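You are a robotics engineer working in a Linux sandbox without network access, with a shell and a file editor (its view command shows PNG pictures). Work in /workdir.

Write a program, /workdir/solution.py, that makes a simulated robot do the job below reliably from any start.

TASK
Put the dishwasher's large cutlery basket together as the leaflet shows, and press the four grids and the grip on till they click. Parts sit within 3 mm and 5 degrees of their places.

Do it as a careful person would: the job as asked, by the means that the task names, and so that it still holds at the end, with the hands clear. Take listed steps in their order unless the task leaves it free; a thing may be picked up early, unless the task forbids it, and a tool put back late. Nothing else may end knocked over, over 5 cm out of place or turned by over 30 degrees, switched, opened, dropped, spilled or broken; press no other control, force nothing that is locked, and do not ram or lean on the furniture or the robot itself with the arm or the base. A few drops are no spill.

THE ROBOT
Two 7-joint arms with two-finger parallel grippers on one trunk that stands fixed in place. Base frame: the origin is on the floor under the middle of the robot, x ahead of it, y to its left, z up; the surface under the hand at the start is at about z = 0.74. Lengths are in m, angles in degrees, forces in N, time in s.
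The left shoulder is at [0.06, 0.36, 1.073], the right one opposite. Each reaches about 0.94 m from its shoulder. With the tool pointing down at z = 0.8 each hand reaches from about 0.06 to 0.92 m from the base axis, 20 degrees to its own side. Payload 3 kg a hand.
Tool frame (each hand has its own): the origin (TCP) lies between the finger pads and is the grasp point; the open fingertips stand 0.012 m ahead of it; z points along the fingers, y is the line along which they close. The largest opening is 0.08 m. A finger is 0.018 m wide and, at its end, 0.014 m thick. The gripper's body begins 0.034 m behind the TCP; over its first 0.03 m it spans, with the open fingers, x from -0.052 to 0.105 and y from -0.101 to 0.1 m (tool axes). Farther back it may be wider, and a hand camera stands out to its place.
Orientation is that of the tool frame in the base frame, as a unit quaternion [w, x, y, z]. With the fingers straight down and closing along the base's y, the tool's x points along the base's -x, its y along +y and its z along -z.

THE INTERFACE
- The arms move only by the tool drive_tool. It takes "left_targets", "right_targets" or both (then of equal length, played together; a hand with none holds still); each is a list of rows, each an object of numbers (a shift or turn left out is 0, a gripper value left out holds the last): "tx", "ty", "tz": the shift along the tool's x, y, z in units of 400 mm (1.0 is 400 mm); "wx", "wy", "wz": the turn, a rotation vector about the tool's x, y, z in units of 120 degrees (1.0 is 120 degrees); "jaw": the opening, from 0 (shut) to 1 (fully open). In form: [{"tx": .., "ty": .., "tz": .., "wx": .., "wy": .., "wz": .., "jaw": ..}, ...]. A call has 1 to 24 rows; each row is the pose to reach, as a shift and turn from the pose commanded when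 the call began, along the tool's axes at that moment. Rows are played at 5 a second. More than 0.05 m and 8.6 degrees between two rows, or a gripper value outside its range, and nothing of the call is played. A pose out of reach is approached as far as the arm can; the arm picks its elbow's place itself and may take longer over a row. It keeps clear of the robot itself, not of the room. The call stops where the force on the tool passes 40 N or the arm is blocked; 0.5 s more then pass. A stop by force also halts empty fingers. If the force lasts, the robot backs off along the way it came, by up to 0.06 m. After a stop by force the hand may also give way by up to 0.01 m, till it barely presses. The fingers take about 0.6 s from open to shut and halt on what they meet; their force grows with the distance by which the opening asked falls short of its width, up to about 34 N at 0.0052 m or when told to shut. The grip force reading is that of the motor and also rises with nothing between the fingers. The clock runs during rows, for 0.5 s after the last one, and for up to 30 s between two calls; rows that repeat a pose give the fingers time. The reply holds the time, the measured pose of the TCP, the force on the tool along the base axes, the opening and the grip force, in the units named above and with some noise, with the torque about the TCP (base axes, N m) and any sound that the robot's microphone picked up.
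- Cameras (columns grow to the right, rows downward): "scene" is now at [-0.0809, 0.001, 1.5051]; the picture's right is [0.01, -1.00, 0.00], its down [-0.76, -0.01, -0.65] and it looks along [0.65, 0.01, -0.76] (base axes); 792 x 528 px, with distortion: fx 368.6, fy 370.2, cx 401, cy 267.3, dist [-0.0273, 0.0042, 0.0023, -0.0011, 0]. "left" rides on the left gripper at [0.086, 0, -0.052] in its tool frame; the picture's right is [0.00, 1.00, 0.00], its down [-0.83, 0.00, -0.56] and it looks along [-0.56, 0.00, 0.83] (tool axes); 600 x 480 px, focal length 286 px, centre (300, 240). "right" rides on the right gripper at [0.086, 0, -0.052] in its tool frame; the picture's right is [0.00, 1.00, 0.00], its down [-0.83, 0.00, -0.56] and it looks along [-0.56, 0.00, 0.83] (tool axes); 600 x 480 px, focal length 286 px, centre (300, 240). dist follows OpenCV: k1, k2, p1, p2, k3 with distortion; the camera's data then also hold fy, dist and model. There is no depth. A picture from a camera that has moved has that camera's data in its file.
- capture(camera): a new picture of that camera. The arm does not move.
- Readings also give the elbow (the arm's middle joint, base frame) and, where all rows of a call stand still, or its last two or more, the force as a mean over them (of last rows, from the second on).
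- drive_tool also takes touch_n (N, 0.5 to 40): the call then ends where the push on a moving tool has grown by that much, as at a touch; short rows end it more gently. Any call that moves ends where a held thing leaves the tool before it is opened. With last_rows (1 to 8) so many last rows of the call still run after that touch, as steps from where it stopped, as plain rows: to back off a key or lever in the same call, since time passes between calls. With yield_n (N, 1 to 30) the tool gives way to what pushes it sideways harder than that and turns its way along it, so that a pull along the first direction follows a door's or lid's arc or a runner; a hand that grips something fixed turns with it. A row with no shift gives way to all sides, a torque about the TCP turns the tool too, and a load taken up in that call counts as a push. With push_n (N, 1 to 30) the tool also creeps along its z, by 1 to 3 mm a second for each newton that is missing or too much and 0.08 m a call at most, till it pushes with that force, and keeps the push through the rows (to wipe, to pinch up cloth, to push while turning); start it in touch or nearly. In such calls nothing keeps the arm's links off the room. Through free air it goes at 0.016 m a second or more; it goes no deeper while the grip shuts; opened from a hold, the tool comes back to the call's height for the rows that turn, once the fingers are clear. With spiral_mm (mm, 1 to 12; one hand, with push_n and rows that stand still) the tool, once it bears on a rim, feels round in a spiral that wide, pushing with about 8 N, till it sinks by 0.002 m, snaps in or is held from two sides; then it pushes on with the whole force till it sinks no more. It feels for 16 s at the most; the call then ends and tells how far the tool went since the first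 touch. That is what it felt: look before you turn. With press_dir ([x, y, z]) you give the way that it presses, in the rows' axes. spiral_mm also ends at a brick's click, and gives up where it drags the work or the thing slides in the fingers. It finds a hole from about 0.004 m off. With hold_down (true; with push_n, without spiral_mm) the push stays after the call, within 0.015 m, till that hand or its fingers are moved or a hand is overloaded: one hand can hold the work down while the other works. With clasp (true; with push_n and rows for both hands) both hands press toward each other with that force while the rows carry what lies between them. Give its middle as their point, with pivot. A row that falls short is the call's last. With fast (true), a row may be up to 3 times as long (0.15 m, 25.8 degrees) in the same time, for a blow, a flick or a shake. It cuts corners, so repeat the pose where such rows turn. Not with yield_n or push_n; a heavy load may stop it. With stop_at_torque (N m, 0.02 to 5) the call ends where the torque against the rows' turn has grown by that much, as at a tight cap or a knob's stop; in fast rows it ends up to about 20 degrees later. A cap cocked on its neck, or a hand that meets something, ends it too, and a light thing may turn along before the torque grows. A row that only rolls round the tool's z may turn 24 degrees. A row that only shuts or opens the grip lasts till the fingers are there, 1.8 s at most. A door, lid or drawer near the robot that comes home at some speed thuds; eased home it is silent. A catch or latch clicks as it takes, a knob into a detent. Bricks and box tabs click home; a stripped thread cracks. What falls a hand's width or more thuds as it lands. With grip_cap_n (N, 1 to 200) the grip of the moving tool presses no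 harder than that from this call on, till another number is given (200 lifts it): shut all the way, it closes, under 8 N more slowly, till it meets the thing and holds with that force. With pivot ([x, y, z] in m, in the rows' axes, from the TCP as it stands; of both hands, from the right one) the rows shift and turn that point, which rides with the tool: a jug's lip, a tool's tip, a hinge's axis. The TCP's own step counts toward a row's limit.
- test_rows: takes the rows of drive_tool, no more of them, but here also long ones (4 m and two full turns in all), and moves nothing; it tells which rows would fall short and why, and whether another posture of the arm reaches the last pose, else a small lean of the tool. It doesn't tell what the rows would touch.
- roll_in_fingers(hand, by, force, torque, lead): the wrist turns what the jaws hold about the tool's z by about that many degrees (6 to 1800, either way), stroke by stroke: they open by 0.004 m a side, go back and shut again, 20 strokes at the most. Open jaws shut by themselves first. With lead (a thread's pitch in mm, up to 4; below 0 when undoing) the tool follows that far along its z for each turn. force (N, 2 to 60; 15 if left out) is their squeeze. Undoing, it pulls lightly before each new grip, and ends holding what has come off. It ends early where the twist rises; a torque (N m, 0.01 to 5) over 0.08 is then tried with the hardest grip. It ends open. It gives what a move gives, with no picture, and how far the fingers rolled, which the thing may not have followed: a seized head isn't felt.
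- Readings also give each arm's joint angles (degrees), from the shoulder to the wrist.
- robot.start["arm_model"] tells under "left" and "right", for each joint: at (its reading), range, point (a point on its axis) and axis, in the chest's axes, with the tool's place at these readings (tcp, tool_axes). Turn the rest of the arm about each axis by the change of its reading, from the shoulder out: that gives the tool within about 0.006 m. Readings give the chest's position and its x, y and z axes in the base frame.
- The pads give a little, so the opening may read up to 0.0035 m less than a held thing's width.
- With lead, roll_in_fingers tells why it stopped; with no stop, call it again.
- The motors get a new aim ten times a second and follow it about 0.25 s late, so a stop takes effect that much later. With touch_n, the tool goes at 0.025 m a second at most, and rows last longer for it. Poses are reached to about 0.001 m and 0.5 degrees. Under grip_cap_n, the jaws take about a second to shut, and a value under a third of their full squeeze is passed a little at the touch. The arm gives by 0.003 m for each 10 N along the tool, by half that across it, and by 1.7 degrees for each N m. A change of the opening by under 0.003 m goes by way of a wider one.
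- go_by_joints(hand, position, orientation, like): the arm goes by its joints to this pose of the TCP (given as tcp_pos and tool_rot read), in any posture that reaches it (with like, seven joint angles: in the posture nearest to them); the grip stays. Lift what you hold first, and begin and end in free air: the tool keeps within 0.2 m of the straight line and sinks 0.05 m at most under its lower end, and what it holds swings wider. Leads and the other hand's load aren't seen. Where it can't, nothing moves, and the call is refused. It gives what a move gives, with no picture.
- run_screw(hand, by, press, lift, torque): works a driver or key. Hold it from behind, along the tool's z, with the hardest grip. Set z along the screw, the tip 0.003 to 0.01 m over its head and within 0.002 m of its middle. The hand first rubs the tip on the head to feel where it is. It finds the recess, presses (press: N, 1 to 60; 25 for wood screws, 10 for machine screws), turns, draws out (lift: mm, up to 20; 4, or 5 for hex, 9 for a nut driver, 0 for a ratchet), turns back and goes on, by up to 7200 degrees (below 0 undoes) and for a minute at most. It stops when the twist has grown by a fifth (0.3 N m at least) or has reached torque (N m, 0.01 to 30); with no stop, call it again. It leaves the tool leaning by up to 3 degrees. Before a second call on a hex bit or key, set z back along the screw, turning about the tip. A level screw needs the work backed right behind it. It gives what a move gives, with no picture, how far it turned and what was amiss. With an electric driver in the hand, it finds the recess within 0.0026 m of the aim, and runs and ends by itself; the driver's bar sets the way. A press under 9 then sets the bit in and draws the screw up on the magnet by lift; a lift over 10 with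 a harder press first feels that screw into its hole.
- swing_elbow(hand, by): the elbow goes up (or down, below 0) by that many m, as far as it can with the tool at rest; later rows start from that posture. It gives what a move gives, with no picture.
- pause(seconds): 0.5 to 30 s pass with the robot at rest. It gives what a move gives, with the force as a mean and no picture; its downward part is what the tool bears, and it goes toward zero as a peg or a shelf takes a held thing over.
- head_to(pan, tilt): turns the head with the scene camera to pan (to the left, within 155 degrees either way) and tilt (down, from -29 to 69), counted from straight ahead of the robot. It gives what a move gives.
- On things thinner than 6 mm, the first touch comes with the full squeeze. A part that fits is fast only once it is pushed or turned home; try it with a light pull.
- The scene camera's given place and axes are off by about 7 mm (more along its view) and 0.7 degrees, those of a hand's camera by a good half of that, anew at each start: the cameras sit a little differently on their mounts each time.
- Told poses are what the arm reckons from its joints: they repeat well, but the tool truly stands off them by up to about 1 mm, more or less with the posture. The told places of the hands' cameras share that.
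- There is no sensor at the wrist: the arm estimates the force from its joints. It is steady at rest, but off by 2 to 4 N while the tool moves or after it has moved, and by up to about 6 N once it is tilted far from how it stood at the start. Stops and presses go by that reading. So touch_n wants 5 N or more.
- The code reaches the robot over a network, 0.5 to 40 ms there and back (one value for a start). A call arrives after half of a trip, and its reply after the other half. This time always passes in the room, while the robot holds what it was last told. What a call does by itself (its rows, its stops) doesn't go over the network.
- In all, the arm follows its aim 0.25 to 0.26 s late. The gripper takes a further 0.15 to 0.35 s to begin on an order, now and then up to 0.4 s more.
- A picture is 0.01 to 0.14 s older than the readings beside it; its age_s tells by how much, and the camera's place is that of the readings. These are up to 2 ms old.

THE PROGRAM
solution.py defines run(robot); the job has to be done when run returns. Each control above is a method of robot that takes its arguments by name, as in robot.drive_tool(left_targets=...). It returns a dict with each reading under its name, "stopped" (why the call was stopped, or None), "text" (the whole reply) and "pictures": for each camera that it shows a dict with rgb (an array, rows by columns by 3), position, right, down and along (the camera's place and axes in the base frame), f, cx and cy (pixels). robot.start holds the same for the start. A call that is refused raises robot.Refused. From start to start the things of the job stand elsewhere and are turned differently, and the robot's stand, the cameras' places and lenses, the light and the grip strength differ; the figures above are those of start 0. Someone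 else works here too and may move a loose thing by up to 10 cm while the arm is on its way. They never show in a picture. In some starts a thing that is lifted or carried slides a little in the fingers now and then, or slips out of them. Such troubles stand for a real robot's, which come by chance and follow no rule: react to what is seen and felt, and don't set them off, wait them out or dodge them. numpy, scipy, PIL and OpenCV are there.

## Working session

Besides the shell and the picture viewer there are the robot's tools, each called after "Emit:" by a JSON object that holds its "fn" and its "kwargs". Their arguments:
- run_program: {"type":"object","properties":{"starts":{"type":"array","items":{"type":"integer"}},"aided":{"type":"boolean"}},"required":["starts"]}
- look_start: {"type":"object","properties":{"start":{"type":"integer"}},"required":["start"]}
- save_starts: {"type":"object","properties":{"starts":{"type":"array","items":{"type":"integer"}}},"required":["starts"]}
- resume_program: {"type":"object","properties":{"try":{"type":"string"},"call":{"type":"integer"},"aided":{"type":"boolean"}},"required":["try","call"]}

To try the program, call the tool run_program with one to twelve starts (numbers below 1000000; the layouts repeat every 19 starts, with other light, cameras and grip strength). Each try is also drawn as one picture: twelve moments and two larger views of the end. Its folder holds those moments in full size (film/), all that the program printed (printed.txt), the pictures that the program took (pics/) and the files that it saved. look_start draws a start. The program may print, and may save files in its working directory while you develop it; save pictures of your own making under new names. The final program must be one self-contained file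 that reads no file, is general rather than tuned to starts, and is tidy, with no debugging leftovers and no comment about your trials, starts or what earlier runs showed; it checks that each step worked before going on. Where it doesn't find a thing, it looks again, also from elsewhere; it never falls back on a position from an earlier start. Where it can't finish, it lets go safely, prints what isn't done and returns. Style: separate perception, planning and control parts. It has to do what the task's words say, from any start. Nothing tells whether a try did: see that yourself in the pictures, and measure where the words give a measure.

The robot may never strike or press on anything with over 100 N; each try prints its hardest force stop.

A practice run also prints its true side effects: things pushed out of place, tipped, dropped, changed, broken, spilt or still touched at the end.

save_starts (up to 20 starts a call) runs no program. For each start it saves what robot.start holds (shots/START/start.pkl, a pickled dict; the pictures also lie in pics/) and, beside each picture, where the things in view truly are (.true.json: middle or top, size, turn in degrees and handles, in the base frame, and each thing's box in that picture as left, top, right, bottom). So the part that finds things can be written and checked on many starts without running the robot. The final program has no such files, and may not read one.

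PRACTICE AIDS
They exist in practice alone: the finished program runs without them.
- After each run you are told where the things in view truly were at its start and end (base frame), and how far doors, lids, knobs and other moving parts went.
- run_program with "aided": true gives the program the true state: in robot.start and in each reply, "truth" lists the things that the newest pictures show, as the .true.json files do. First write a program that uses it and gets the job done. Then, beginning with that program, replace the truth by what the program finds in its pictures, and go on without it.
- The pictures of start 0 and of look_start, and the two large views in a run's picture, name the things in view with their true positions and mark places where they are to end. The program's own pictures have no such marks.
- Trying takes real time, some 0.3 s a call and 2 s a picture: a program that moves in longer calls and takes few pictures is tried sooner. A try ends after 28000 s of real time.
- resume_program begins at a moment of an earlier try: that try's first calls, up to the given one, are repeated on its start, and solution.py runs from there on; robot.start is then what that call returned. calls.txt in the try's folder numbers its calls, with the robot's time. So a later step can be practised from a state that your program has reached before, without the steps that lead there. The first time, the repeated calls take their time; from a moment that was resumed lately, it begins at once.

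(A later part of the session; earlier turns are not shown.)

```bash
cd /workdir/dev; cat p2_vision.py
```

```text
# ======================================================================================
# Perception: fitting the models' edges to pictures
# ======================================================================================

TONES = {"orange": (1, -0.5, -0.5), "dark": (0, -0.3, -0.7), "white": (0.6, 0.4, 0)}
CONTRAST = {"orange": 35.0, "dark": 18.0, "white": 30.0, "busy": 13.0, None: 25.0}
PATCH = 20      # pixels; over so small a patch a part stands out from its background in one way


class Estimate:
    """A pose that a fit may adjust, held by a prior."""

    def __init__(self, pose, sigma=None):
        self.pose = self.prior = pose
        self.sigma = sigma
        self.error = sigma      # standard deviations after a fit


class Body:
    """A shape that rides on an estimate. If that has no sigma, it only hides what lies behind it."""

    def __init__(self, shape, estimate):
        self.shape, self.estimate = shape, estimate
        self.support = 0.0      # share of its visible edge points that the pictures bear out
        self.weakest = 0.0      # that share in the picture that agrees least
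        self.count = 0          # their number

    @property
    def pose(self):
        return self.estimate.pose

    @property
    def merit(self):
        return self.support * self.count

    def carrying(self, riders):
        """Bodies for kinds of thing that are fixed to this one, in its frame. Their edges count with its own."""
        return [Body(kind.shape, self.estimate) for kind in riders]


class Picture:
    """A camera picture with its told pose, the camera's mounting error and the arm's own."""

    def __init__(self, data, mount, blinds=()):
        self.rgb = data["rgb"]
        self.focal = np.array([data["f"], data.get("fy", data["f"])])
        self.centre = np.array([data["cx"], data["cy"]]) - 0.5
        self.dist = np.asarray(data.get("dist", np.zeros(5)), float)
        self.told = shift(*data["position"])
        axes = np.c_[data["right"], data["down"], data["along"]]
        self.told[:3, :3] = Rotation.from_matrix(axes).as_matrix()
        self.mount = mount
        self.sway = Estimate(np.eye(4))
        self.blinds = list(blinds)
        self._layers = {}

    @property
    def pose(self):
        return self.told @ self.sway.pose @ self.mount.pose

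    def shift_view(self, seen, true):
        """Set the arm's error so that a thing that was seen at one pose shows at another."""
        self.sway.pose = inverse(self.told) @ true @ inverse(seen) @ self.told @ self.sway.pose

    def project(self, points):
        """Pixels of points in the base frame, and whether they lie in the picture."""
        local = apply(inverse(self.pose), points)
        depth = np.maximum(local[:, 2:], 1e-4)
        flat = local[:, :2] / depth
        if self.dist.any():
            k1, k2, p1, p2, _ = self.dist
            x, y = flat.T
            r2 = np.minimum(x * x + y * y, 3.0)
            gain = 1 + k1 * r2 + k2 * r2 * r2
            flat = np.c_[x * gain + 2 * p1 * x * y + p2 * (r2 + 2 * x * x),
                         y * gain + p1 * (r2 + 2 * y * y) + 2 * p2 * x * y]
        pixels = flat * self.focal + self.centre
        limit = np.array(self.rgb.shape[1::-1]) - 5
        return pixels, (local[:, 2] > 0.01) & np.all((pixels > 4) & (pixels < limit), axis=1)

    def layer(self, tone, blur=0.6):
        """The picture as one channel in which things of that tone are bright; for no tone, in colour."""
        if (tone, blur) not in self._layers:
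            mixed = self._busyness() if tone == "busy" else self.rgb.astype(np.float32)
            mixed = mixed @ np.float32(TONES[tone]) if tone in TONES else mixed
            self._layers[tone, blur] = cv2.GaussianBlur(mixed, (0, 0), blur)
        return self._layers[tone, blur]

    def _busyness(self):
        """From 0 on plain surfaces to 40 on lattices."""
        shade = np.log(self.layer("white") + 20)
        ripple = np.abs(shade - cv2.GaussianBlur(shade, (0, 0), 1.5))
        ripple = cv2.morphologyEx(ripple, cv2.MORPH_CLOSE, np.ones((5, 5)))
        return np.minimum(500 * cv2.morphologyEx(ripple, cv2.MORPH_OPEN, np.ones((7, 7))), 40)


def sample(image, pixels, method=cv2.INTER_CUBIC):
    """Values of an image at an array of sub-pixel places."""
    pixels = pixels.astype(np.float32)
    return cv2.remap(image, pixels[..., 0], pixels[..., 1], method, borderMode=cv2.BORDER_REPLICATE)


def contrasts(picture, tone, pixels, normals, width):
    """The steps in tone or colour across edge points, inward, levelling off at 1."""
    layer, across = picture.layer(tone, max(0.6, round(1.2 * width) / 2 * (width > 1))), normals * max(width, 1.0)
    steps = sample(layer, pixels - across, cv2.INTER_LINEAR) - sample(layer, pixels + across, cv2.INTER_LINEAR)
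    steps = steps.reshape(*pixels.shape[:2], -1) / CONTRAST[tone]
    return steps / np.sqrt(1 + np.einsum("snc,snc->sn", steps, steps))[..., None]


def ray_hits(body, eye, points):
    """For the rays from the eye through the points: is the body met before them, and behind them?"""
    back = inverse(body.pose)
    origin = apply(back, eye).astype(np.float32)
    rays = (apply(back, points) - origin).astype(np.float32)
    slopes = 1 / np.where(np.abs(rays) < 1e-9, np.float32(1e-9), rays)

    def spans(boxes, slopes):
        enter, leave = 0, np.inf
        for axis in range(3):
            low = slopes[:, axis, None] * (boxes[:, 0, axis] - origin[axis])
            high = slopes[:, axis, None] * (boxes[:, 1, axis] - origin[axis])
            enter, leave = np.maximum(enter, np.minimum(low, high)), np.minimum(leave, np.maximum(low, high))
        return enter, enter < leave

    before, behind = np.zeros((2, len(points)), bool)
    near = np.flatnonzero(spans(body.shape.bounds[None].astype(np.float32), slopes)[1])
    enter, hit = spans(body.shape.boxes.astype(np.float32), slopes[near])
    before[near] = np.any(hit & (enter < 1), axis=1)
    behind[near] = np.any(hit & (enter >= 1), axis=1)
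    return before, behind


class Outline:
    """The edge points of a body that a picture can show."""

    def __init__(self, picture, body, others):
        self.picture, self.body = picture, body
        shape, eye = body.shape, picture.pose[:3, 3]
        sight = apply(inverse(body.pose), eye) - shape.points
        sight /= np.linalg.norm(sight, axis=1, keepdims=True)
        facing = np.einsum("nkj,nj->nk", shape.faces, sight)
        rim = facing.min(axis=1) <= 0
        pixels, inside = picture.project(apply(body.pose, shape.points))
        lengthwise = np.abs(np.sum(shape.tangents * sight, axis=1)) > 0.97
        index = np.flatnonzero(inside & (facing.max(axis=1) > 0) & ~lengthwise & (rim | shape.creases))
        probes = apply(body.pose, shape.points[index] + 0.1 * MM * shape.faces[index].sum(axis=1))
        hidden, backed = ray_hits(body, eye, probes)
        for other in itertools.chain(others, picture.blinds):
            if other is not body:
                before, behind = ray_hits(other, eye, probes)
                hidden |= before
                backed |= behind & (other.shape.tone == shape.tone)
        keep = ~hidden & (shape.creases[index] | ~backed)
        self.index, self.free = index[keep], ((rim[index] & ~backed) | (shape.tone == "orange"))[keep]
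        self.locate()
        self.room = self._room()
        sorts = np.c_[self.pixels // PATCH, shape.outward[self.index] * shape.creases[self.index, None], self.free]
        self.patches = np.unique(sorts, axis=0, return_inverse=True)[1].ravel()

    def locate(self):
        """Project the points, with the normals that lead out of the body in the picture."""
        shape, pose = self.body.shape, self.body.pose
        points = shape.points[self.index]
        self.pixels = self.picture.project(apply(pose, points))[0]
        along = self.picture.project(apply(pose, points + MM * shape.tangents[self.index]))[0] - self.pixels
        out = self.picture.project(apply(pose, points + MM * shape.outward[self.index]))[0] - self.pixels
        normals = np.c_[along[:, 1], -along[:, 0]] / np.linalg.norm(along, axis=1, keepdims=True)
        self.normals = normals * np.where(np.sum(normals * out, axis=1) < 0, -1, 1)[:, None]

    def _room(self):
        """How far one may look from each point without meeting a like edge; 0 where edges merge."""
        room = np.where(self.free, np.inf, 2.0)
        if len(room):
            i, j = cKDTree(self.pixels).query_pairs(12, output_type="ndarray").T
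            i, j = np.r_[i, j], np.r_[j, i]
            gap = np.abs(np.sum((self.pixels[j] - self.pixels[i]) * self.normals[i], axis=1))
            alike = np.sum(self.normals[i] * self.normals[j], axis=1)
            rival = (gap > 0.5) & (alike > 0.9) & self.free[j] & self.free[i]
            np.minimum.at(room, i[rival], np.maximum(0.6 * gap[rival], 2.0))
            merged = (gap > 0.3) & (gap < 2.0) & (np.abs(alike) > 0.97) & (self.free[j] | ~self.free[i])
            room[i[merged]] = 0
            firsts = np.unique(self.pixels.round() @ (1, 4096), return_index=True)[1]
            room[np.setdiff1d(np.arange(len(room)), firsts)] = 0        # a pixel counts only once
        return room

    def _patch_sums(self, values):
        sums = np.zeros((len(values), *values.shape[1:]))
        np.add.at(sums, self.patches, values)
        return sums[self.patches]

    def _hues(self, inner, outer):
        """For each point, the mix of colours in which the body is brighter than what lies next to it there.

        An orange part is told by its colour, except where deep shade or glare has taken that away.
        """
        steps = self._patch_sums(contrasts(self.picture, None, self.pixels[None], self.normals, 1.0)[0])
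        hues = 0.7 * steps / (np.linalg.norm(steps, axis=1, keepdims=True) + 0.1)
        if self.body.shape.tone == "orange":
            hues[self._patch_sums((inner - outer) @ TONES["orange"] - 20) > 0] = TONES["orange"]
        return hues

    def match(self, reach):
        """Look along each normal for the edge. Sets where it was found and how much it counts."""
        self.locate()
        self.found, self.weights = self.pixels, np.zeros(len(self.index))
        if not len(self.index):
            return
        steps = np.arange(-reach - 1.0, reach + 1.01, 0.5)
        places = self.pixels[:, None] + steps[None, :, None] * self.normals[:, None]
        colours = sample(self.picture.layer(None), places)
        profile = np.einsum("nsc,nc->ns", colours, self._hues(colours[:, 0], colours[:, -1]))
        slope = profile[:, :-2] - profile[:, 2:]
        left, middle, right = slope[:, :-2], slope[:, 1:-1], slope[:, 2:]
        peaks = (middle >= left) & (middle > right) & (middle > 0)
        merit = np.where(peaks, middle * np.exp(-0.5 * (steps[2:-2] / (0.7 * reach)) ** 2), 0)
        rows, best = np.arange(len(merit)), merit.argmax(axis=1)
        left, middle, right = left[rows, best], middle[rows, best], right[rows, best]
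        fine = 0.25 * (left - right) / np.minimum(left - 2 * middle + right, -1e-6)
        self.found = self.pixels + (steps[2:-2][best] + np.clip(fine, -0.5, 0.5))[:, None] * self.normals
        usable = (merit[rows, best] > 0) & (self.room >= reach)
        self.weights = np.where(usable, np.clip((middle - 1.0) / 5.0, 0, 1), 0)

    def misses(self):
        """Distances in pixels from the projected edges out to the found ones."""
        points = apply(self.body.pose, self.body.shape.points[self.index])
        return np.sum((self.found - self.picture.project(points)[0]) * self.normals, axis=1)

    def slopes(self):
        """How the projected edges move with the body, the camera's mount and the arm's sway."""
        picture, points = self.picture, self.body.shape.points[self.index]
        to_camera = inverse(picture.pose) @ self.body.estimate.pose
        local = apply(to_camera, points)
        gain = self.normals * picture.focal / local[:, 2:]
        pull = np.c_[gain, -np.sum(gain * local[:, :2], axis=1) / local[:, 2]]
        on_body, on_arm = pull @ to_camera[:3, :3], pull @ picture.mount.pose[:3, :3].T
        return [(self.body.estimate, np.c_[on_body, np.cross(points, on_body)]),
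                (picture.mount, -np.c_[pull, np.cross(local, pull)]),
                (picture.sway, -np.c_[on_arm, np.cross(apply(picture.mount.pose, local), on_arm)])]


EDGE_NOISE = 0.6    # pixels; more than the true scatter, as neighbouring points err alike


def fit(pictures, bodies, reaches=(2, 2, 2, 1.5, 1.5)):
    """Adjust every estimate that has a sigma until the bodies' edges meet those in the pictures."""
    fitted = [body for body in bodies if body.estimate.sigma is not None]
    free = [body.estimate for body in fitted] + [e for picture in pictures for e in (picture.sway, picture.mount)]
    slots = {}
    for estimate in free:
        if estimate.sigma is not None and estimate not in slots:
            slots[estimate] = np.arange(6) + 6 * len(slots)
    size = 6 * len(slots) + len(pictures) * len(fitted)
    swell = np.zeros(size - 6 * len(slots))     # the blur makes bright things look larger
    for stage, reach in enumerate(reaches):
        if stage in (0, len(reaches) - 2):
            outlines = [Outline(picture, body, bodies) for picture in pictures for body in fitted]
        for outline in outlines:
            outline.match(reach)
        for _ in range(3):
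            normal, push = np.zeros((size, size)), np.zeros(size)
            for number, outline in enumerate(outlines):
                miss = outline.misses() - swell[number] * outline.free
                weights = outline.weights / (1 + (miss / (0.25 * reach)) ** 2) ** 2 / EDGE_NOISE ** 2
                parts = [(slots[owner], slope) for owner, slope in outline.slopes() if owner in slots]
                parts.append(([6 * len(slots) + number], outline.free[:, None]))
                columns, slope = np.concatenate([p[0] for p in parts]), np.hstack([p[1] for p in parts])
                normal[np.ix_(columns, columns)] += slope.T @ (slope * weights[:, None])
                push[columns] += slope.T @ (miss * weights)
            sigma = np.concatenate([estimate.sigma for estimate in slots] + [np.full(len(swell), 0.3)])
            strain = np.concatenate([to_vector(inverse(e.prior) @ e.pose) for e in slots] + [swell])
            normal += np.diag(sigma ** -2.0)
            step = np.linalg.solve(normal, push - strain / sigma ** 2)
            for estimate, columns in slots.items():
                estimate.pose = estimate.pose @ from_vector(step[columns])
            swell += step[6 * len(slots):]
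    errors = np.sqrt(np.diag(np.linalg.inv(normal)))
    for outline, amount in zip(outlines, swell):
        outline.left_over = outline.misses() - amount * outline.free
        outline.good = (np.abs(outline.left_over) < 0.6) & (outline.weights > 0.2)
    for body in fitted:
        good = [outline.good[outline.room > 0] for outline in outlines if outline.body.estimate is body.estimate]
        body.count = int(sum(map(np.sum, good)))
        body.support = body.count / max(sum(map(len, good)), 1)
        body.weakest = min((each.mean() for each in good if len(each) >= 20), default=0.0)
    for estimate, columns in slots.items():
        estimate.error = errors[columns]
    return outlines


# --------------------------------------------------------------------------------------
# Searching: trying a shape at many places and turns on a level
# --------------------------------------------------------------------------------------

def outline_scores(picture, shape, pose, shifts, step, others, tone):
    """How well a shape's edges show at each of some shifts of a pose, in a tone or in any colours."""
    outline = Outline(picture, Body(shape, Estimate(pose)), others)
    chosen = np.flatnonzero((outline.room > 0) & (outline.free | (tone is None)))
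    thinning = 1 + len(chosen) // (250 if tone else 800)
    chosen = chosen[np.argsort(outline.patches[chosen], kind="stable")][::thinning]
    if len(chosen) < 12:
        return np.zeros(len(shifts))
    to_camera = inverse(picture.pose)
    local = np.float32(apply(to_camera @ pose, shape.points[outline.index[chosen]]))
    width = 0.7 * step * picture.focal[0] / np.linalg.norm(local.mean(axis=0))
    local = local + np.float32(shifts @ to_camera[:3, :3].T)[:, None]
    pixels = local[..., :2] / np.maximum(local[..., 2:], 0.01) * np.float32(picture.focal) + np.float32(picture.centre)
    steps = contrasts(picture, tone, pixels, np.float32(outline.normals[chosen]), width)
    if tone is None:
        patches = np.add.reduceat(steps, np.flatnonzero(np.diff(outline.patches[chosen], prepend=-1)), axis=1)
        steps = np.linalg.norm(patches, axis=2, keepdims=True)
    return steps.sum(axis=(1, 2)) / (len(chosen) + 10)


def scan(picture, shape, pose, frame, radius, step, turns, others=(), tone=None, heights=(0,)):
    """Try a pose's shifts along a frame's axes and turns about its z. Returns the peaks of the score, best first."""
    ticks = np.arange(-radius, radius + step / 2, step)
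    grid = np.stack(np.meshgrid(ticks, ticks, heights), axis=-1) @ frame[:3, :3].T
    results = []
    for angle in turns:
        turned = frame @ turn("z", angle) @ inverse(frame) @ pose
        scores = outline_scores(picture, shape, turned, grid.reshape(-1, 3), step, others, tone).reshape(grid.shape[:3])
        peaks = (scores == maximum_filter(scores, 3)) & (scores > 0)
        results += [(scores[peaks][k], shift(*grid[peaks][k]) @ turned) for k in np.argsort(-scores[peaks])[:2]]
    return sorted(results, key=lambda result: -result[0])


def upright_at(pose):
    """The frame in which a thing on the table shifts and turns."""
    return shift(*pose[:3, 3])


def likely_poses(picture, kind, pose, others, radius, angle, frame, heights):
    """The poses within a radius and an angle of a rough one at which a picture shows the most of a thing."""
    count = int(np.ceil(angle * DEG * np.linalg.norm(np.ptp(kind.hull.bounds, axis=0)) / (5 * MM)))
    peaks = scan(picture, kind.shape, pose, frame, radius, 1.25 * MM, np.linspace(-angle, angle, 2 * count + 1),
                 others, "orange" if kind.clicks else None, heights)
    return distinct([found for _, found in peaks[:20]], 3 * MM, 3)


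def fitted_from(pictures, kind, pose, sigma, others, riders=()):
    body = Body(kind.shape, Estimate(pose, sigma))
    fit(pictures, [body, *body.carrying(riders), *others], (6, 4, 3, 2, 1.5) if kind.clicks else (2, 2, 2, 1.5, 1.5))
    return body


def distinct(poses, distance, angle):
    """The poses that differ from those before them."""
    kept = []
    for pose in poses:
        if all(np.any(np.greater(apart(pose, other), (distance, angle))) for other in kept):
            kept.append(pose)
    return kept


def track(pictures, kind, pose, sigma, others, frame=None, heights=(0,), riders=()):
    """Fit a thing that is either where it was thought to be, or up to some 2 cm and 20 degrees from there."""
    def best():
        return max(bodies, key=lambda body: body.merit * (1.05 if body is bodies[0] else 1.0))

    frame = upright_at(pose) if frame is None else frame
    starts, bodies, covers = [pose], [], Body(kind.shape, Estimate(pose)).carrying(riders)
    for radius, angle in ((7.5 * MM, 4), (20 * MM, 8 if kind is BASKET else 20)):
        for picture in pictures:
            starts += likely_poses(picture, kind, pose, [*others, *covers], radius, angle, frame, heights)[:3]
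            for rider in riders:
                starts += likely_poses(picture, rider, pose, others, radius, angle, frame, heights)[:2]
        starts = distinct(starts, MM, 1)
        bodies += [fitted_from(pictures, kind, start, sigma, others, riders) for start in starts[len(bodies):]]
        heights = ((best().pose - pose)[:3, 3] @ frame[:3, 2],) if len(heights) > 1 else heights
    return best()


def screened(camera, points, hulls):
    """Which points are hidden from a camera's pose behind any of the hulls?"""
    points = np.atleast_2d(points)
    return np.any([ray_hits(hull, camera[:3, 3], points)[0] for hull in hulls] + [np.zeros(len(points))], axis=0)


def search(picture, kind, rest, centres, yaws, radius, count, hulls, tone):
    """The likeliest poses of a thing that rests like `rest` within a radius of any of the centres."""
    results, chosen = [], []
    thin = np.ptp(kind.hull.bounds, axis=0) < 6 * MM      # seen edge-on, a plate looks like any line
    for x, y in centres:
        sight = apply(shift(x, y) @ rest, kind.middle) - picture.pose[:3, 3]
        sight /= np.linalg.norm(sight)
        turns = [yaw for yaw in yaws if np.all(np.abs(sight @ (turn("z", yaw) @ rest)[:3, :3])[thin] > 0.25)]
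        results += scan(picture, kind.hull, shift(x, y) @ rest, shift(x, y), radius, 5 * MM, turns, tone=tone)
    for score, pose in sorted(results, key=lambda result: -result[0]):
        if score < 0.15 or len(chosen) == count:
            break
        if (all(np.linalg.norm((pose - other)[:3, 3]) > 0.02 for other in chosen)
                and not screened(picture.pose, apply(pose, kind.middle), hulls)[0]):
            chosen.append(pose)
    return chosen


def busy_cells(picture, cells, height, hulls):
    """The cells of the table, 0.1 m wide, over which a lattice shows at a height."""
    ticks = np.linspace(-0.045, 0.045, 7)
    spread_out = np.array([(x, y, height) for x in ticks for y in ticks])
    chosen = []
    for cell in cells:
        points = spread_out + np.r_[cell, 0]
        pixels, inside = picture.project(points)
        busy = sample(picture.layer("busy", 3), pixels[None], cv2.INTER_LINEAR)[0] > 13
        if np.any(busy & inside & ~screened(picture.pose, points, hulls)):
            chosen.append(cell)
    return chosen


def orange_spots(picture, height):
    """Middles of the orange patches in a picture, taken to lie at a height above the table."""
    colours = picture.layer(None, 0.8)
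    orange = colours[..., 0] - colours[..., 1] > 0.17 * (colours.sum(axis=-1) + 30)
    mask = cv2.morphologyEx(orange.astype(np.uint8), cv2.MORPH_CLOSE, np.ones((5, 5)))
    _, _, stats, middles = cv2.connectedComponentsWithStats(mask)
    spots = []
    for area, middle in zip(stats[1:, cv2.CC_STAT_AREA], middles[1:]):
        ray = picture.pose[:3, :3] @ np.r_[(middle - picture.centre) / picture.focal, 1]
        depth = (TABLE + height - picture.pose[2, 3]) / min(ray[2], -0.01)
        if area * (depth / picture.focal[0]) ** 2 > 2e-4 and depth < 1.2:
            spots.append((picture.pose[:3, 3] + depth * ray)[:2])
    return spots
```

```bash
cd /workdir/dev; cat p3_scene.py p5_control.py
```

```text
# --------------------------------------------------------------------------------------
# The scene: what is known about the things on the table, and how pictures change it
# --------------------------------------------------------------------------------------

CELLS = np.array([(x, y) for x in np.arange(0.35, 1.0, 0.1) for y in np.arange(-0.7, 0.75, 0.1)])
STANDING = spread((4, 4, 1), (0.2, 0.2, 3))
MOUNTING = spread(4, 0.6)
OWN_ARM = spread(0.5, 0.07)
OTHER_ARM = spread(1.5, 0.25)
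OFF_MIDDLE = np.array([-1.25, 0, 1.25]) * MM    # where a held part may seem to lie between the pads


class Thing:
    def __init__(self, kind, pose, tried=()):
        self.kind, self.pose = kind, pose
        self.tried = list(tried)        # the hands and grasps that have been tried on it

    def body(self, sigma=None):
        return Body(self.kind.shape, Estimate(self.pose, sigma))

    @property
    def middle(self):
        return apply(self.pose, self.kind.middle)

    @property
    def fallen(self):
        return not self.kind.clicks and self.kind is not LEAFLET and lean_of(self.pose) > 8

    def distance(self, point):
        return self.kind.hull.distance(apply(inverse(self.pose), [point]))[0]

    def overlaps(self, other):
        """Is it so near to another thing that it must be a mere likeness of that?"""
        alike = self.kind.shape.tone == other.kind.shape.tone or other.kind is LEAFLET
        margin = 0.008 if self.kind is other.kind is GRID else 0.025 if alike else 0.002
        return min(self.distance(other.middle), other.distance(self.middle)) < margin


def both_ways(pose):
    return [pose, pose @ turn("z", 180)]


def least_turned(poses, reference):
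    return min(poses, key=lambda pose: apart(pose, reference)[1])


def levelled(pose):
    return shift(pose[0, 3], pose[1, 3], TABLE) @ turn("z", yaw_of(pose))


def looseness(thing):
    """How far a thing may differ from the way in which it was taken to rest."""
    if thing.kind is BASKET:
        return spread((5, 5, 3), (0.5, 0.5, 3))
    if thing.fallen:
        return spread(5, 6)
    return spread((5, 5, 3), 6 if thing.kind.clicks else (1.5, 1.5, 3))


def depths(picture):
    """The heights above their true ones at which things may seem to stand in a picture."""
    return np.arange(-9, 10, 3) * MM if picture.mount.error is None else (0,)


class Scene:
    def __init__(self):
        self.basket = self.leaflet = None
        self.loose = []         # parts that are still to be fitted
        self.fitted = []        # (kind, seat) of those in the basket
        self.dropped = set()    # the kinds of part that may lie about anyhow
        self.posts = np.zeros((1, 3))       # points on the posts from which plates have been taken

    def known(self, kind):
        return [part for part in self.loose if part.kind is kind]

    def missing(self, kind):
        """How many parts of a kind are neither fitted nor known to be loose."""
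        return [each for each, _ in STEPS[len(self.fitted):]].count(kind) - len(self.known(kind))

    def goals(self, seat):
        return both_ways(self.basket.pose @ seat)

    def contents(self):
        return [Thing(kind, self.basket.pose @ seat) for kind, seat in self.fitted] if self.basket else []

    def things(self, *without):
        everything = [self.basket, self.leaflet, *self.loose, *self.contents()]
        return [thing for thing in everything if thing is not None and thing not in without]

    def screens(self, *without):
        """Bodies that only hide what is behind them."""
        return [thing.body() for thing in self.things(*without)]

    @property
    def landmarks(self):
        return landmarks(len(self.fitted))

    def surroundings(self):
        """Screens for all but the basket and the landmarks on it."""
        return [thing.body() for thing in self.things(self.basket) if thing.kind is not GRID or thing in self.loose]

    def hulls(self, target=None):
        """Plain bodies for the large things that block the view, but for one that holds the target."""
        return [Body(thing.kind.hull, Estimate(thing.pose)) for thing in (self.leaflet, self.basket)
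                if thing and (target is None or thing.distance(target) > 0)]

    def cloud(self, *without):
        """Points all over the things, for the hands to keep away from."""
        return np.concatenate([apply(thing.pose, thing.kind.skin) for thing in self.things(*without)] + [self.posts])

    def take_away(self, part):
        self.loose.remove(part)
        if part.kind in POSTS and not part.fallen:
            self.posts = np.r_[self.posts, apply(part.pose, POSTS[part.kind].skin(6 * MM))]

    def take_stock(self, picture, kind):
        """Note the missing parts of a kind that a picture shows."""
        self.loose += self.detect(picture, kind)[:self.missing(kind)]

    def detect(self, picture, kind):
        """Things of a kind that a picture seems to show and that aren't known yet, the likeliest first."""
        known, screens = self.things(), self.screens()
        starts = [pose for pose in self._candidates(picture, kind) if not any(map(Thing(kind, pose).overlaps, known))]
        starts = [pose for start in distinct(starts, 4 * MM, 4) for pose in
                  likely_poses(picture, kind, start, screens, 7.5 * MM, 4, upright_at(start), depths(picture))[:1]]
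        bodies = [fitted_from([picture], kind, start, looseness(Thing(kind, start)), screens) for start in starts]
        bodies.sort(key=lambda body: -body.merit)
        found = []
        for body in bodies:
            thing = Thing(kind, body.pose)
            if (body.support > kind.sure and body.count > kind.least and body.merit > 0.3 * bodies[0].merit
                    and not any(map(thing.overlaps, known + found))):
                found.append(thing)
        return found

    def _candidates(self, picture, kind):
        """Rough poses at which a picture may show a kind of thing: as it is laid out, or also as it may land."""
        hulls, floor, dropped = self.hulls(), TRAY_FLOOR / 2, kind in self.dropped
        half_turn, whole_turn = np.arange(0, 180, 5), np.arange(0, 360, 6)
        if kind is LEAFLET:
            cells = [cell for cell in CELLS if cell[0] > 0.7 and abs(cell[1]) < 0.4]
            rest = shift(z=TABLE + floor) @ LEAFLET_LEAN
            return search(picture, kind, rest, cells, np.arange(-114, -65, 3), 0.05, 6, hulls, "white")
        if kind.clicks:
            heights = [floor] + dropped * ([0.09, 0.122] if kind is GRIP else [0.09])   # on the basket, on its handle
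            return [pose for height in heights
                    for pose in search(picture, kind, kind.resting(height=height), orange_spots(picture, height + 0.01),
                                       half_turn, 0.025, 10, hulls, "orange")]
        distances = np.linalg.norm(np.c_[CELLS, np.full(len(CELLS), TABLE)] - picture.pose[:3, 3], axis=1)
        cells = CELLS[distances < (0.55 if dropped else 0.8)]
        ways = [(kind.resting(height=floor), half_turn, 10 if kind is DIVIDER else 3)]
        ways += [(kind.resting(attitude, floor), whole_turn, 3) for attitude in FALLEN if dropped]
        return [pose for rest, yaws, count in ways for tone in (kind.hull.tone, "busy")
                for pose in search(picture, kind, rest, busy_cells(picture, cells, apply(rest, kind.middle)[2], hulls),
                                   yaws, 0.05, count, hulls, tone)]

    def confirm(self, part, pictures):
        """Measure a loose part in close pictures, or in the first alone if they disagree. Tells whether it is there."""
        for count in range(len(pictures), 0, -1):
            body = track(pictures[:count], part.kind, part.pose, looseness(part), self.screens(part))
            if body.weakest > 0.5 * part.kind.sure and body.support > part.kind.sure and body.count > 60:
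                part.pose = body.pose
                return True
        return False

    def measure_basket(self, picture, hidden_by=(), anywhere=False):
        """The basket's pose in one picture, near where it was or also anywhere; None if it isn't seen.

        One that has been moved is taken to have kept the order of its ends.
        """
        def fitted_near(pose):
            self.basket = Thing(BASKET, least_turned(both_ways(pose), last.pose) if last else pose)
            return track([picture], BASKET, self.basket.pose, looseness(self.basket),
                         [*self.surroundings(), *hidden_by], heights=depths(picture), riders=self.landmarks)

        last = self.basket
        bodies = [fitted_near(last.pose)] if last else []
        if anywhere and not any(body.support > 0.7 for body in bodies):
            self.basket = None
            roughs = [levelled(pose) for pose in self._candidates(picture, BASKET)
                      if not last or apart(pose, last.pose)[0] < 0.2]
            to_beat = 1.2 * bodies[0].merit if last else 0
            bodies += [body for body in map(fitted_near, distinct(roughs, 0.015, 6))
                       if body.support > 0.55 and body.count > BASKET.least and body.merit >= to_beat]
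        body = max(bodies, key=lambda each: each.merit, default=None)
        if body is None or body.support < 0.5 or body.count < 100:
            self.basket = last
            return None
        self.basket = Thing(BASKET, levelled(body.pose))
        return body.pose

    def measure_leaflet(self, pictures):
        """Place the leaflet, which the hands must not brush, as well as these pictures allow."""
        sigma = spread((8, 8, 3), (0.5, 0.5, 3))
        starts = [self.leaflet] if self.leaflet else self.detect(pictures[0], LEAFLET)[:1]
        for start in starts:
            body = track(pictures, LEAFLET, start.pose, sigma, self.screens(self.leaflet))
            self.leaflet = Thing(LEAFLET, body.pose if body.support > 0.4 else start.pose)

    def calibrate(self, mount, pictures):
        """Find how a hand's camera truly sits, from its pictures of the basket. Tells whether they agree."""
        seen = [self.measure_basket(picture, anywhere=picture is pictures[0]) for picture in pictures]
        usable = [(picture, pose) for picture, pose in zip(pictures, seen) if pose is not None]
        if len(usable) < 3:
            return False
        for picture, pose in usable:
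            picture.shift_view(pose, self.basket.pose)
            picture.sway.sigma = OWN_ARM
        basket, mount.sigma = self.basket.body(spread((10, 10, 0.5), (0.05, 0.05, 5))), MOUNTING
        fit([picture for picture, _ in usable], [basket, *self.surroundings()], (2, 2, 2, 1.5))
        sways = [np.abs(to_vector(picture.sway.pose)) for picture, _ in usable]
        mount.sigma = None
        for picture in pictures:
            picture.sway = Estimate(np.eye(4))
        if basket.weakest < 0.45 or np.any(sways > 4 * OWN_ARM):
            mount.pose, mount.error = mount.prior, None
            return False
        self.basket.pose = levelled(basket.pose)
        return True

    def _align(self, pictures, hidden_by):
        """Fit the basket to the working hand's picture (the first) and to the other's, whose arm errs otherwise."""
        seen = [self.measure_basket(picture, hidden_by, picture is pictures[-1]) for picture in reversed(pictures)]
        if all(pose is None for pose in seen):
            return None
        if len(seen) == 2 and seen[0] is not None:
            if np.any(np.greater(apart(seen[0], self.basket.pose), (0.007, 2.5))):
                return None
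            pictures[1].shift_view(seen[0], self.basket.pose)
        basket = self.basket.body(STANDING)
        for picture in pictures[1:]:
            picture.sway.sigma = OTHER_ARM
        fit(pictures, [basket, *basket.carrying(self.landmarks), *self.surroundings(), *hidden_by])
        for picture in pictures:
            picture.sway.sigma = None
        self.basket.pose = levelled(basket.pose)
        return basket

    def gauge(self, pictures, part, tool):
        """Measure a held part and the basket together, as the working arm sees them.

        Returns the basket's pose; None if it isn't where it was, or the part isn't seen.
        """
        def tracked(swing):
            start = tool @ turn("y", swing) @ inverse(tool) @ part.pose
            return track(pictures, HELD_GRID if part.kind is GRID else part.kind, start, in_fingers(tool, start),
                         self.screens(), tool @ turn("x", 90), OFF_MIDDLE)

        basket = self._align(pictures, [part.body()])
        if basket is None:
            return None
        held = tracked(0)
        if held.support < 0.6 and not part.kind.clicks:     # a plate may have swung far round between the pads
            held = max(held, tracked(35), tracked(-35), key=lambda body: body.merit)
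        held.estimate.prior = squeezed(tool, held.pose)
        for picture in pictures[1:]:
            picture.sway.sigma = OTHER_ARM
        fit(pictures, [basket, held, *basket.carrying(self.landmarks), *self.surroundings()], (3, 2, 2, 1.5))
        if min(basket.support, held.support) < 0.4 or min(basket.count, held.count) < 50:
            return None
        part.pose, self.basket.pose = held.pose, levelled(basket.pose)
        return basket.pose

    def offset_from_seat(self, pictures, kind, seat):
        """How a part sits, counted from its seat; None if it isn't seen there."""
        basket = self._align(pictures, [Thing(kind, self.basket.pose @ seat).body()])
        if basket is None:
            return None
        bodies = [fitted_from(pictures, kind, raised(basket.pose @ seat, height), spread((1, 1, 2), 1), self.screens())
                  for height in (0, 0.005, 0.01, 0.016, 0.022, 0.03, 0.04)]
        part = max(bodies, key=lambda body: body.support * (1.1 if body is bodies[0] else 1.0))
        if part.support < 0.4 or part.count < 25:
            return None
        return inverse(basket.pose @ seat) @ part.pose


def pinched_axis(tool, pose):
    """Which of a part's axes the fingers close along."""
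    return np.argmax(np.abs(pose[:3, :3].T @ tool[:3, 1]))


def in_fingers(tool, pose):
    """How far a held part may differ from its last known pose: it shifts and turns between the pads."""
    pinched = np.arange(3) == pinched_axis(tool, pose)
    return spread(np.where(pinched, 1, 3), np.where(pinched, 3, 1))


def squeezed(tool, pose):
    """The nearest pose that the fingers allow a part: square to the pads and midway between them."""
    local = inverse(tool) @ pose
    normal = local[:3, pinched_axis(tool, pose)]
    square = from_vector(np.r_[0, 0, 0, np.cross(normal, (0, np.sign(normal[1]), 0))]) @ local
    square[1, 3] = 0
    return tool @ square


# ======================================================================================
# Control: one arm with its gripper and its camera
# ======================================================================================

REST_JOINTS = [-27, -35, 0, 150, 0, 64, -12]


class Trouble(Exception):
    """Something went wrong that a fresh look and another try may mend."""


class Lost(Trouble):
    """A part has gone astray; `part` tells where it last was."""

    def __init__(self, message, part):
        super().__init__(message)
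        self.part = part


class Stuck(Trouble):
    """Trying again is of no use."""


class Hand:
    def __init__(self, robot, side):
        self.robot, self.side = robot, side
        self.mount = Estimate(np.eye(4))
        self.load = self.hold = None    # the kind of part in the fingers, and the tool's pose in that part's frame
        self.width = 0.0                # of what the fingers hold
        self.clicked = False
        self.read(robot.start)

    def read(self, reply):
        self.pose = shift(*reply[f"{self.side}_tcp_pos"])
        self.pose[:3, :3] = Rotation.from_quat(np.roll(reply[f"{self.side}_tool_rot"], -1)).as_matrix()
        self.gap = reply[f"{self.side}_finger_gap"]
        self.elbow = np.array(reply[f"{self.side}_elbow"])
        self.twisted = abs(reply[f"{self.side}_joint angles"][2]) > 35
        self.stopped = reply["stopped"]
        self.clicked |= "snap" in reply["text"]

    @property
    def part(self):
        return Thing(self.load, self.pose @ inverse(self.hold))

    @property
    def holds_by_face(self):
        return lean_of(self.hold @ DOWN) > 60

    @property
    def hang(self):
        """How far the load reaches below the tool."""
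        return self.pose[2, 3] - apply(self.part.pose, self.load.hull.corners)[:, 2].min() if self.load else 0.0

    def balls(self, *poses):
        """The room that the arm takes up now, and at some poses nearby."""
        return np.concatenate([arm_balls(self.side, pose, self.elbow) for pose in (self.pose, *poses)])

    def rows(self, poses, gap=None):
        steps = np.array([to_vector(inverse(self.pose) @ pose) for pose in poses])
        for last, step in zip(steps[:, 3:], steps[1:, 3:]):
            if np.linalg.norm(step - last) > np.pi:       # past half a circle, keep turning the same way round
                step *= 1 - 2 * np.pi / np.linalg.norm(step)
        rows = [dict(zip(("tx", "ty", "tz", "wx", "wy", "wz"), step.tolist())) for step in steps / spread(400, 120)]
        if gap is not None:
            rows[0]["jaw"] = gap / WIDE
        return {f"{self.side}_targets": rows}

    def can_follow(self, poses):
        """Ask the robot whether the arm gets through some poses."""
        try:
            return "fall short" not in self.robot.test_rows(**self.rows(poses[::-1 - len(poses) // 24][::-1]))["text"]
        except self.robot.Refused:
            return False

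    def drive(self, poses, gap=None, **options):
        """Play poses as rows. Tells whether they were played to their end."""
        for first in range(0, len(poses), 24):
            batch = poses[first:first + 24]
            try:
                self.read(self.robot.drive_tool(**self.rows(batch, gap), **options))
            except self.robot.Refused as refusal:
                raise Trouble(f"the {self.side} arm refused a move: {refusal}") from None
            if self.load and (self.gap < 0.4 * self.width or "left the tool" in (self.stopped or "")):
                part, self.load = self.part, None
                raise Lost(f"the {part.kind.name} slipped out of the {self.side} hand", part)
            if self.stopped or np.any(np.greater(apart(batch[-1], self.pose), (0.012, 3))):
                return False
        return True

    def follow(self, poses, gap=None):
        """Go along poses through free air, and come to rest at the last."""
        if not self.drive([*poses, poses[-1]], gap):
            raise Trouble(f"the {self.side} hand didn't get through: {self.stopped or 'it fell short'}")

    def unwind(self, goal):
        """Go to a pose by the joints, which gets the arm out of an awkward posture. Tells whether it went."""
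        turned = np.roll(Rotation.from_matrix(goal[:3, :3]).as_quat(), 1)
        try:
            self.read(self.robot.go_by_joints(hand=self.side, position=goal[:3, 3].tolist(),
                                              orientation=turned.tolist(), like=REST_JOINTS))
        except self.robot.Refused:
            return False
        return True

    def move(self, goal, gap=None):
        """Go straight to a pose nearby."""
        self.follow(between(self.side, self.pose, goal), gap)

    def rise(self, height):
        self.move(raised(self.pose, height))

    def lower(self, goal, start, end, step, force=8.0, gap=None):
        """Come straight down on a goal between two heights above it, till a touch. Returns the height reached."""
        heights = np.linspace(start, end, 1 + int(np.ceil(abs(start - end) / step)))
        poses = between(self.side, self.pose, raised(goal, start)) + [raised(goal, height) for height in heights[1:]]
        if not self.drive(poses, gap, touch_n=force) and not self.stopped:
            raise Trouble(f"the {self.side} hand fell short")
        return self.height_over(goal)

    def height_over(self, goal):
        return self.pose[2, 3] - goal[2, 3]

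    def grip(self, gap):
        self.drive([self.pose], gap)

    def take(self, part, grasp):
        """Close the fingers on a part. Tells whether they met its width; if not, they open again."""
        if self.stopped:
            self.rise(1.2 * MM)     # fingertips that bear on something would jam
        hold = inverse(part.pose) @ self.pose @ inverse(grasp.approach) @ grasp.hold
        self.grip(0)
        if max(grasp.width - 3 * MM, 0.4 * grasp.width) < self.gap < grasp.width + 2 * MM:
            self.load, self.hold, self.width, self.clicked = part.kind, hold, grasp.width, False
        else:
            self.grip(max(grasp.opening, min(self.gap + 0.016, WIDE)))
        return self.load is not None

    def release(self):
        self.load = None
        self.grip(min(self.gap + 0.016, WIDE))

    def picture(self, other):
        """A picture in which this hand's fingers and the other hand hide what is behind them."""
        data = self.robot.capture(camera=self.side)["pictures"][self.side]
        blinds = [(fingers(self.gap), self.pose), (KNUCKLES, self.pose),
                  (fingers(other.gap), other.pose), (PALM, other.pose)]
        return Picture(data, self.mount, [Body(shape, Estimate(pose)) for shape, pose in blinds])
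```

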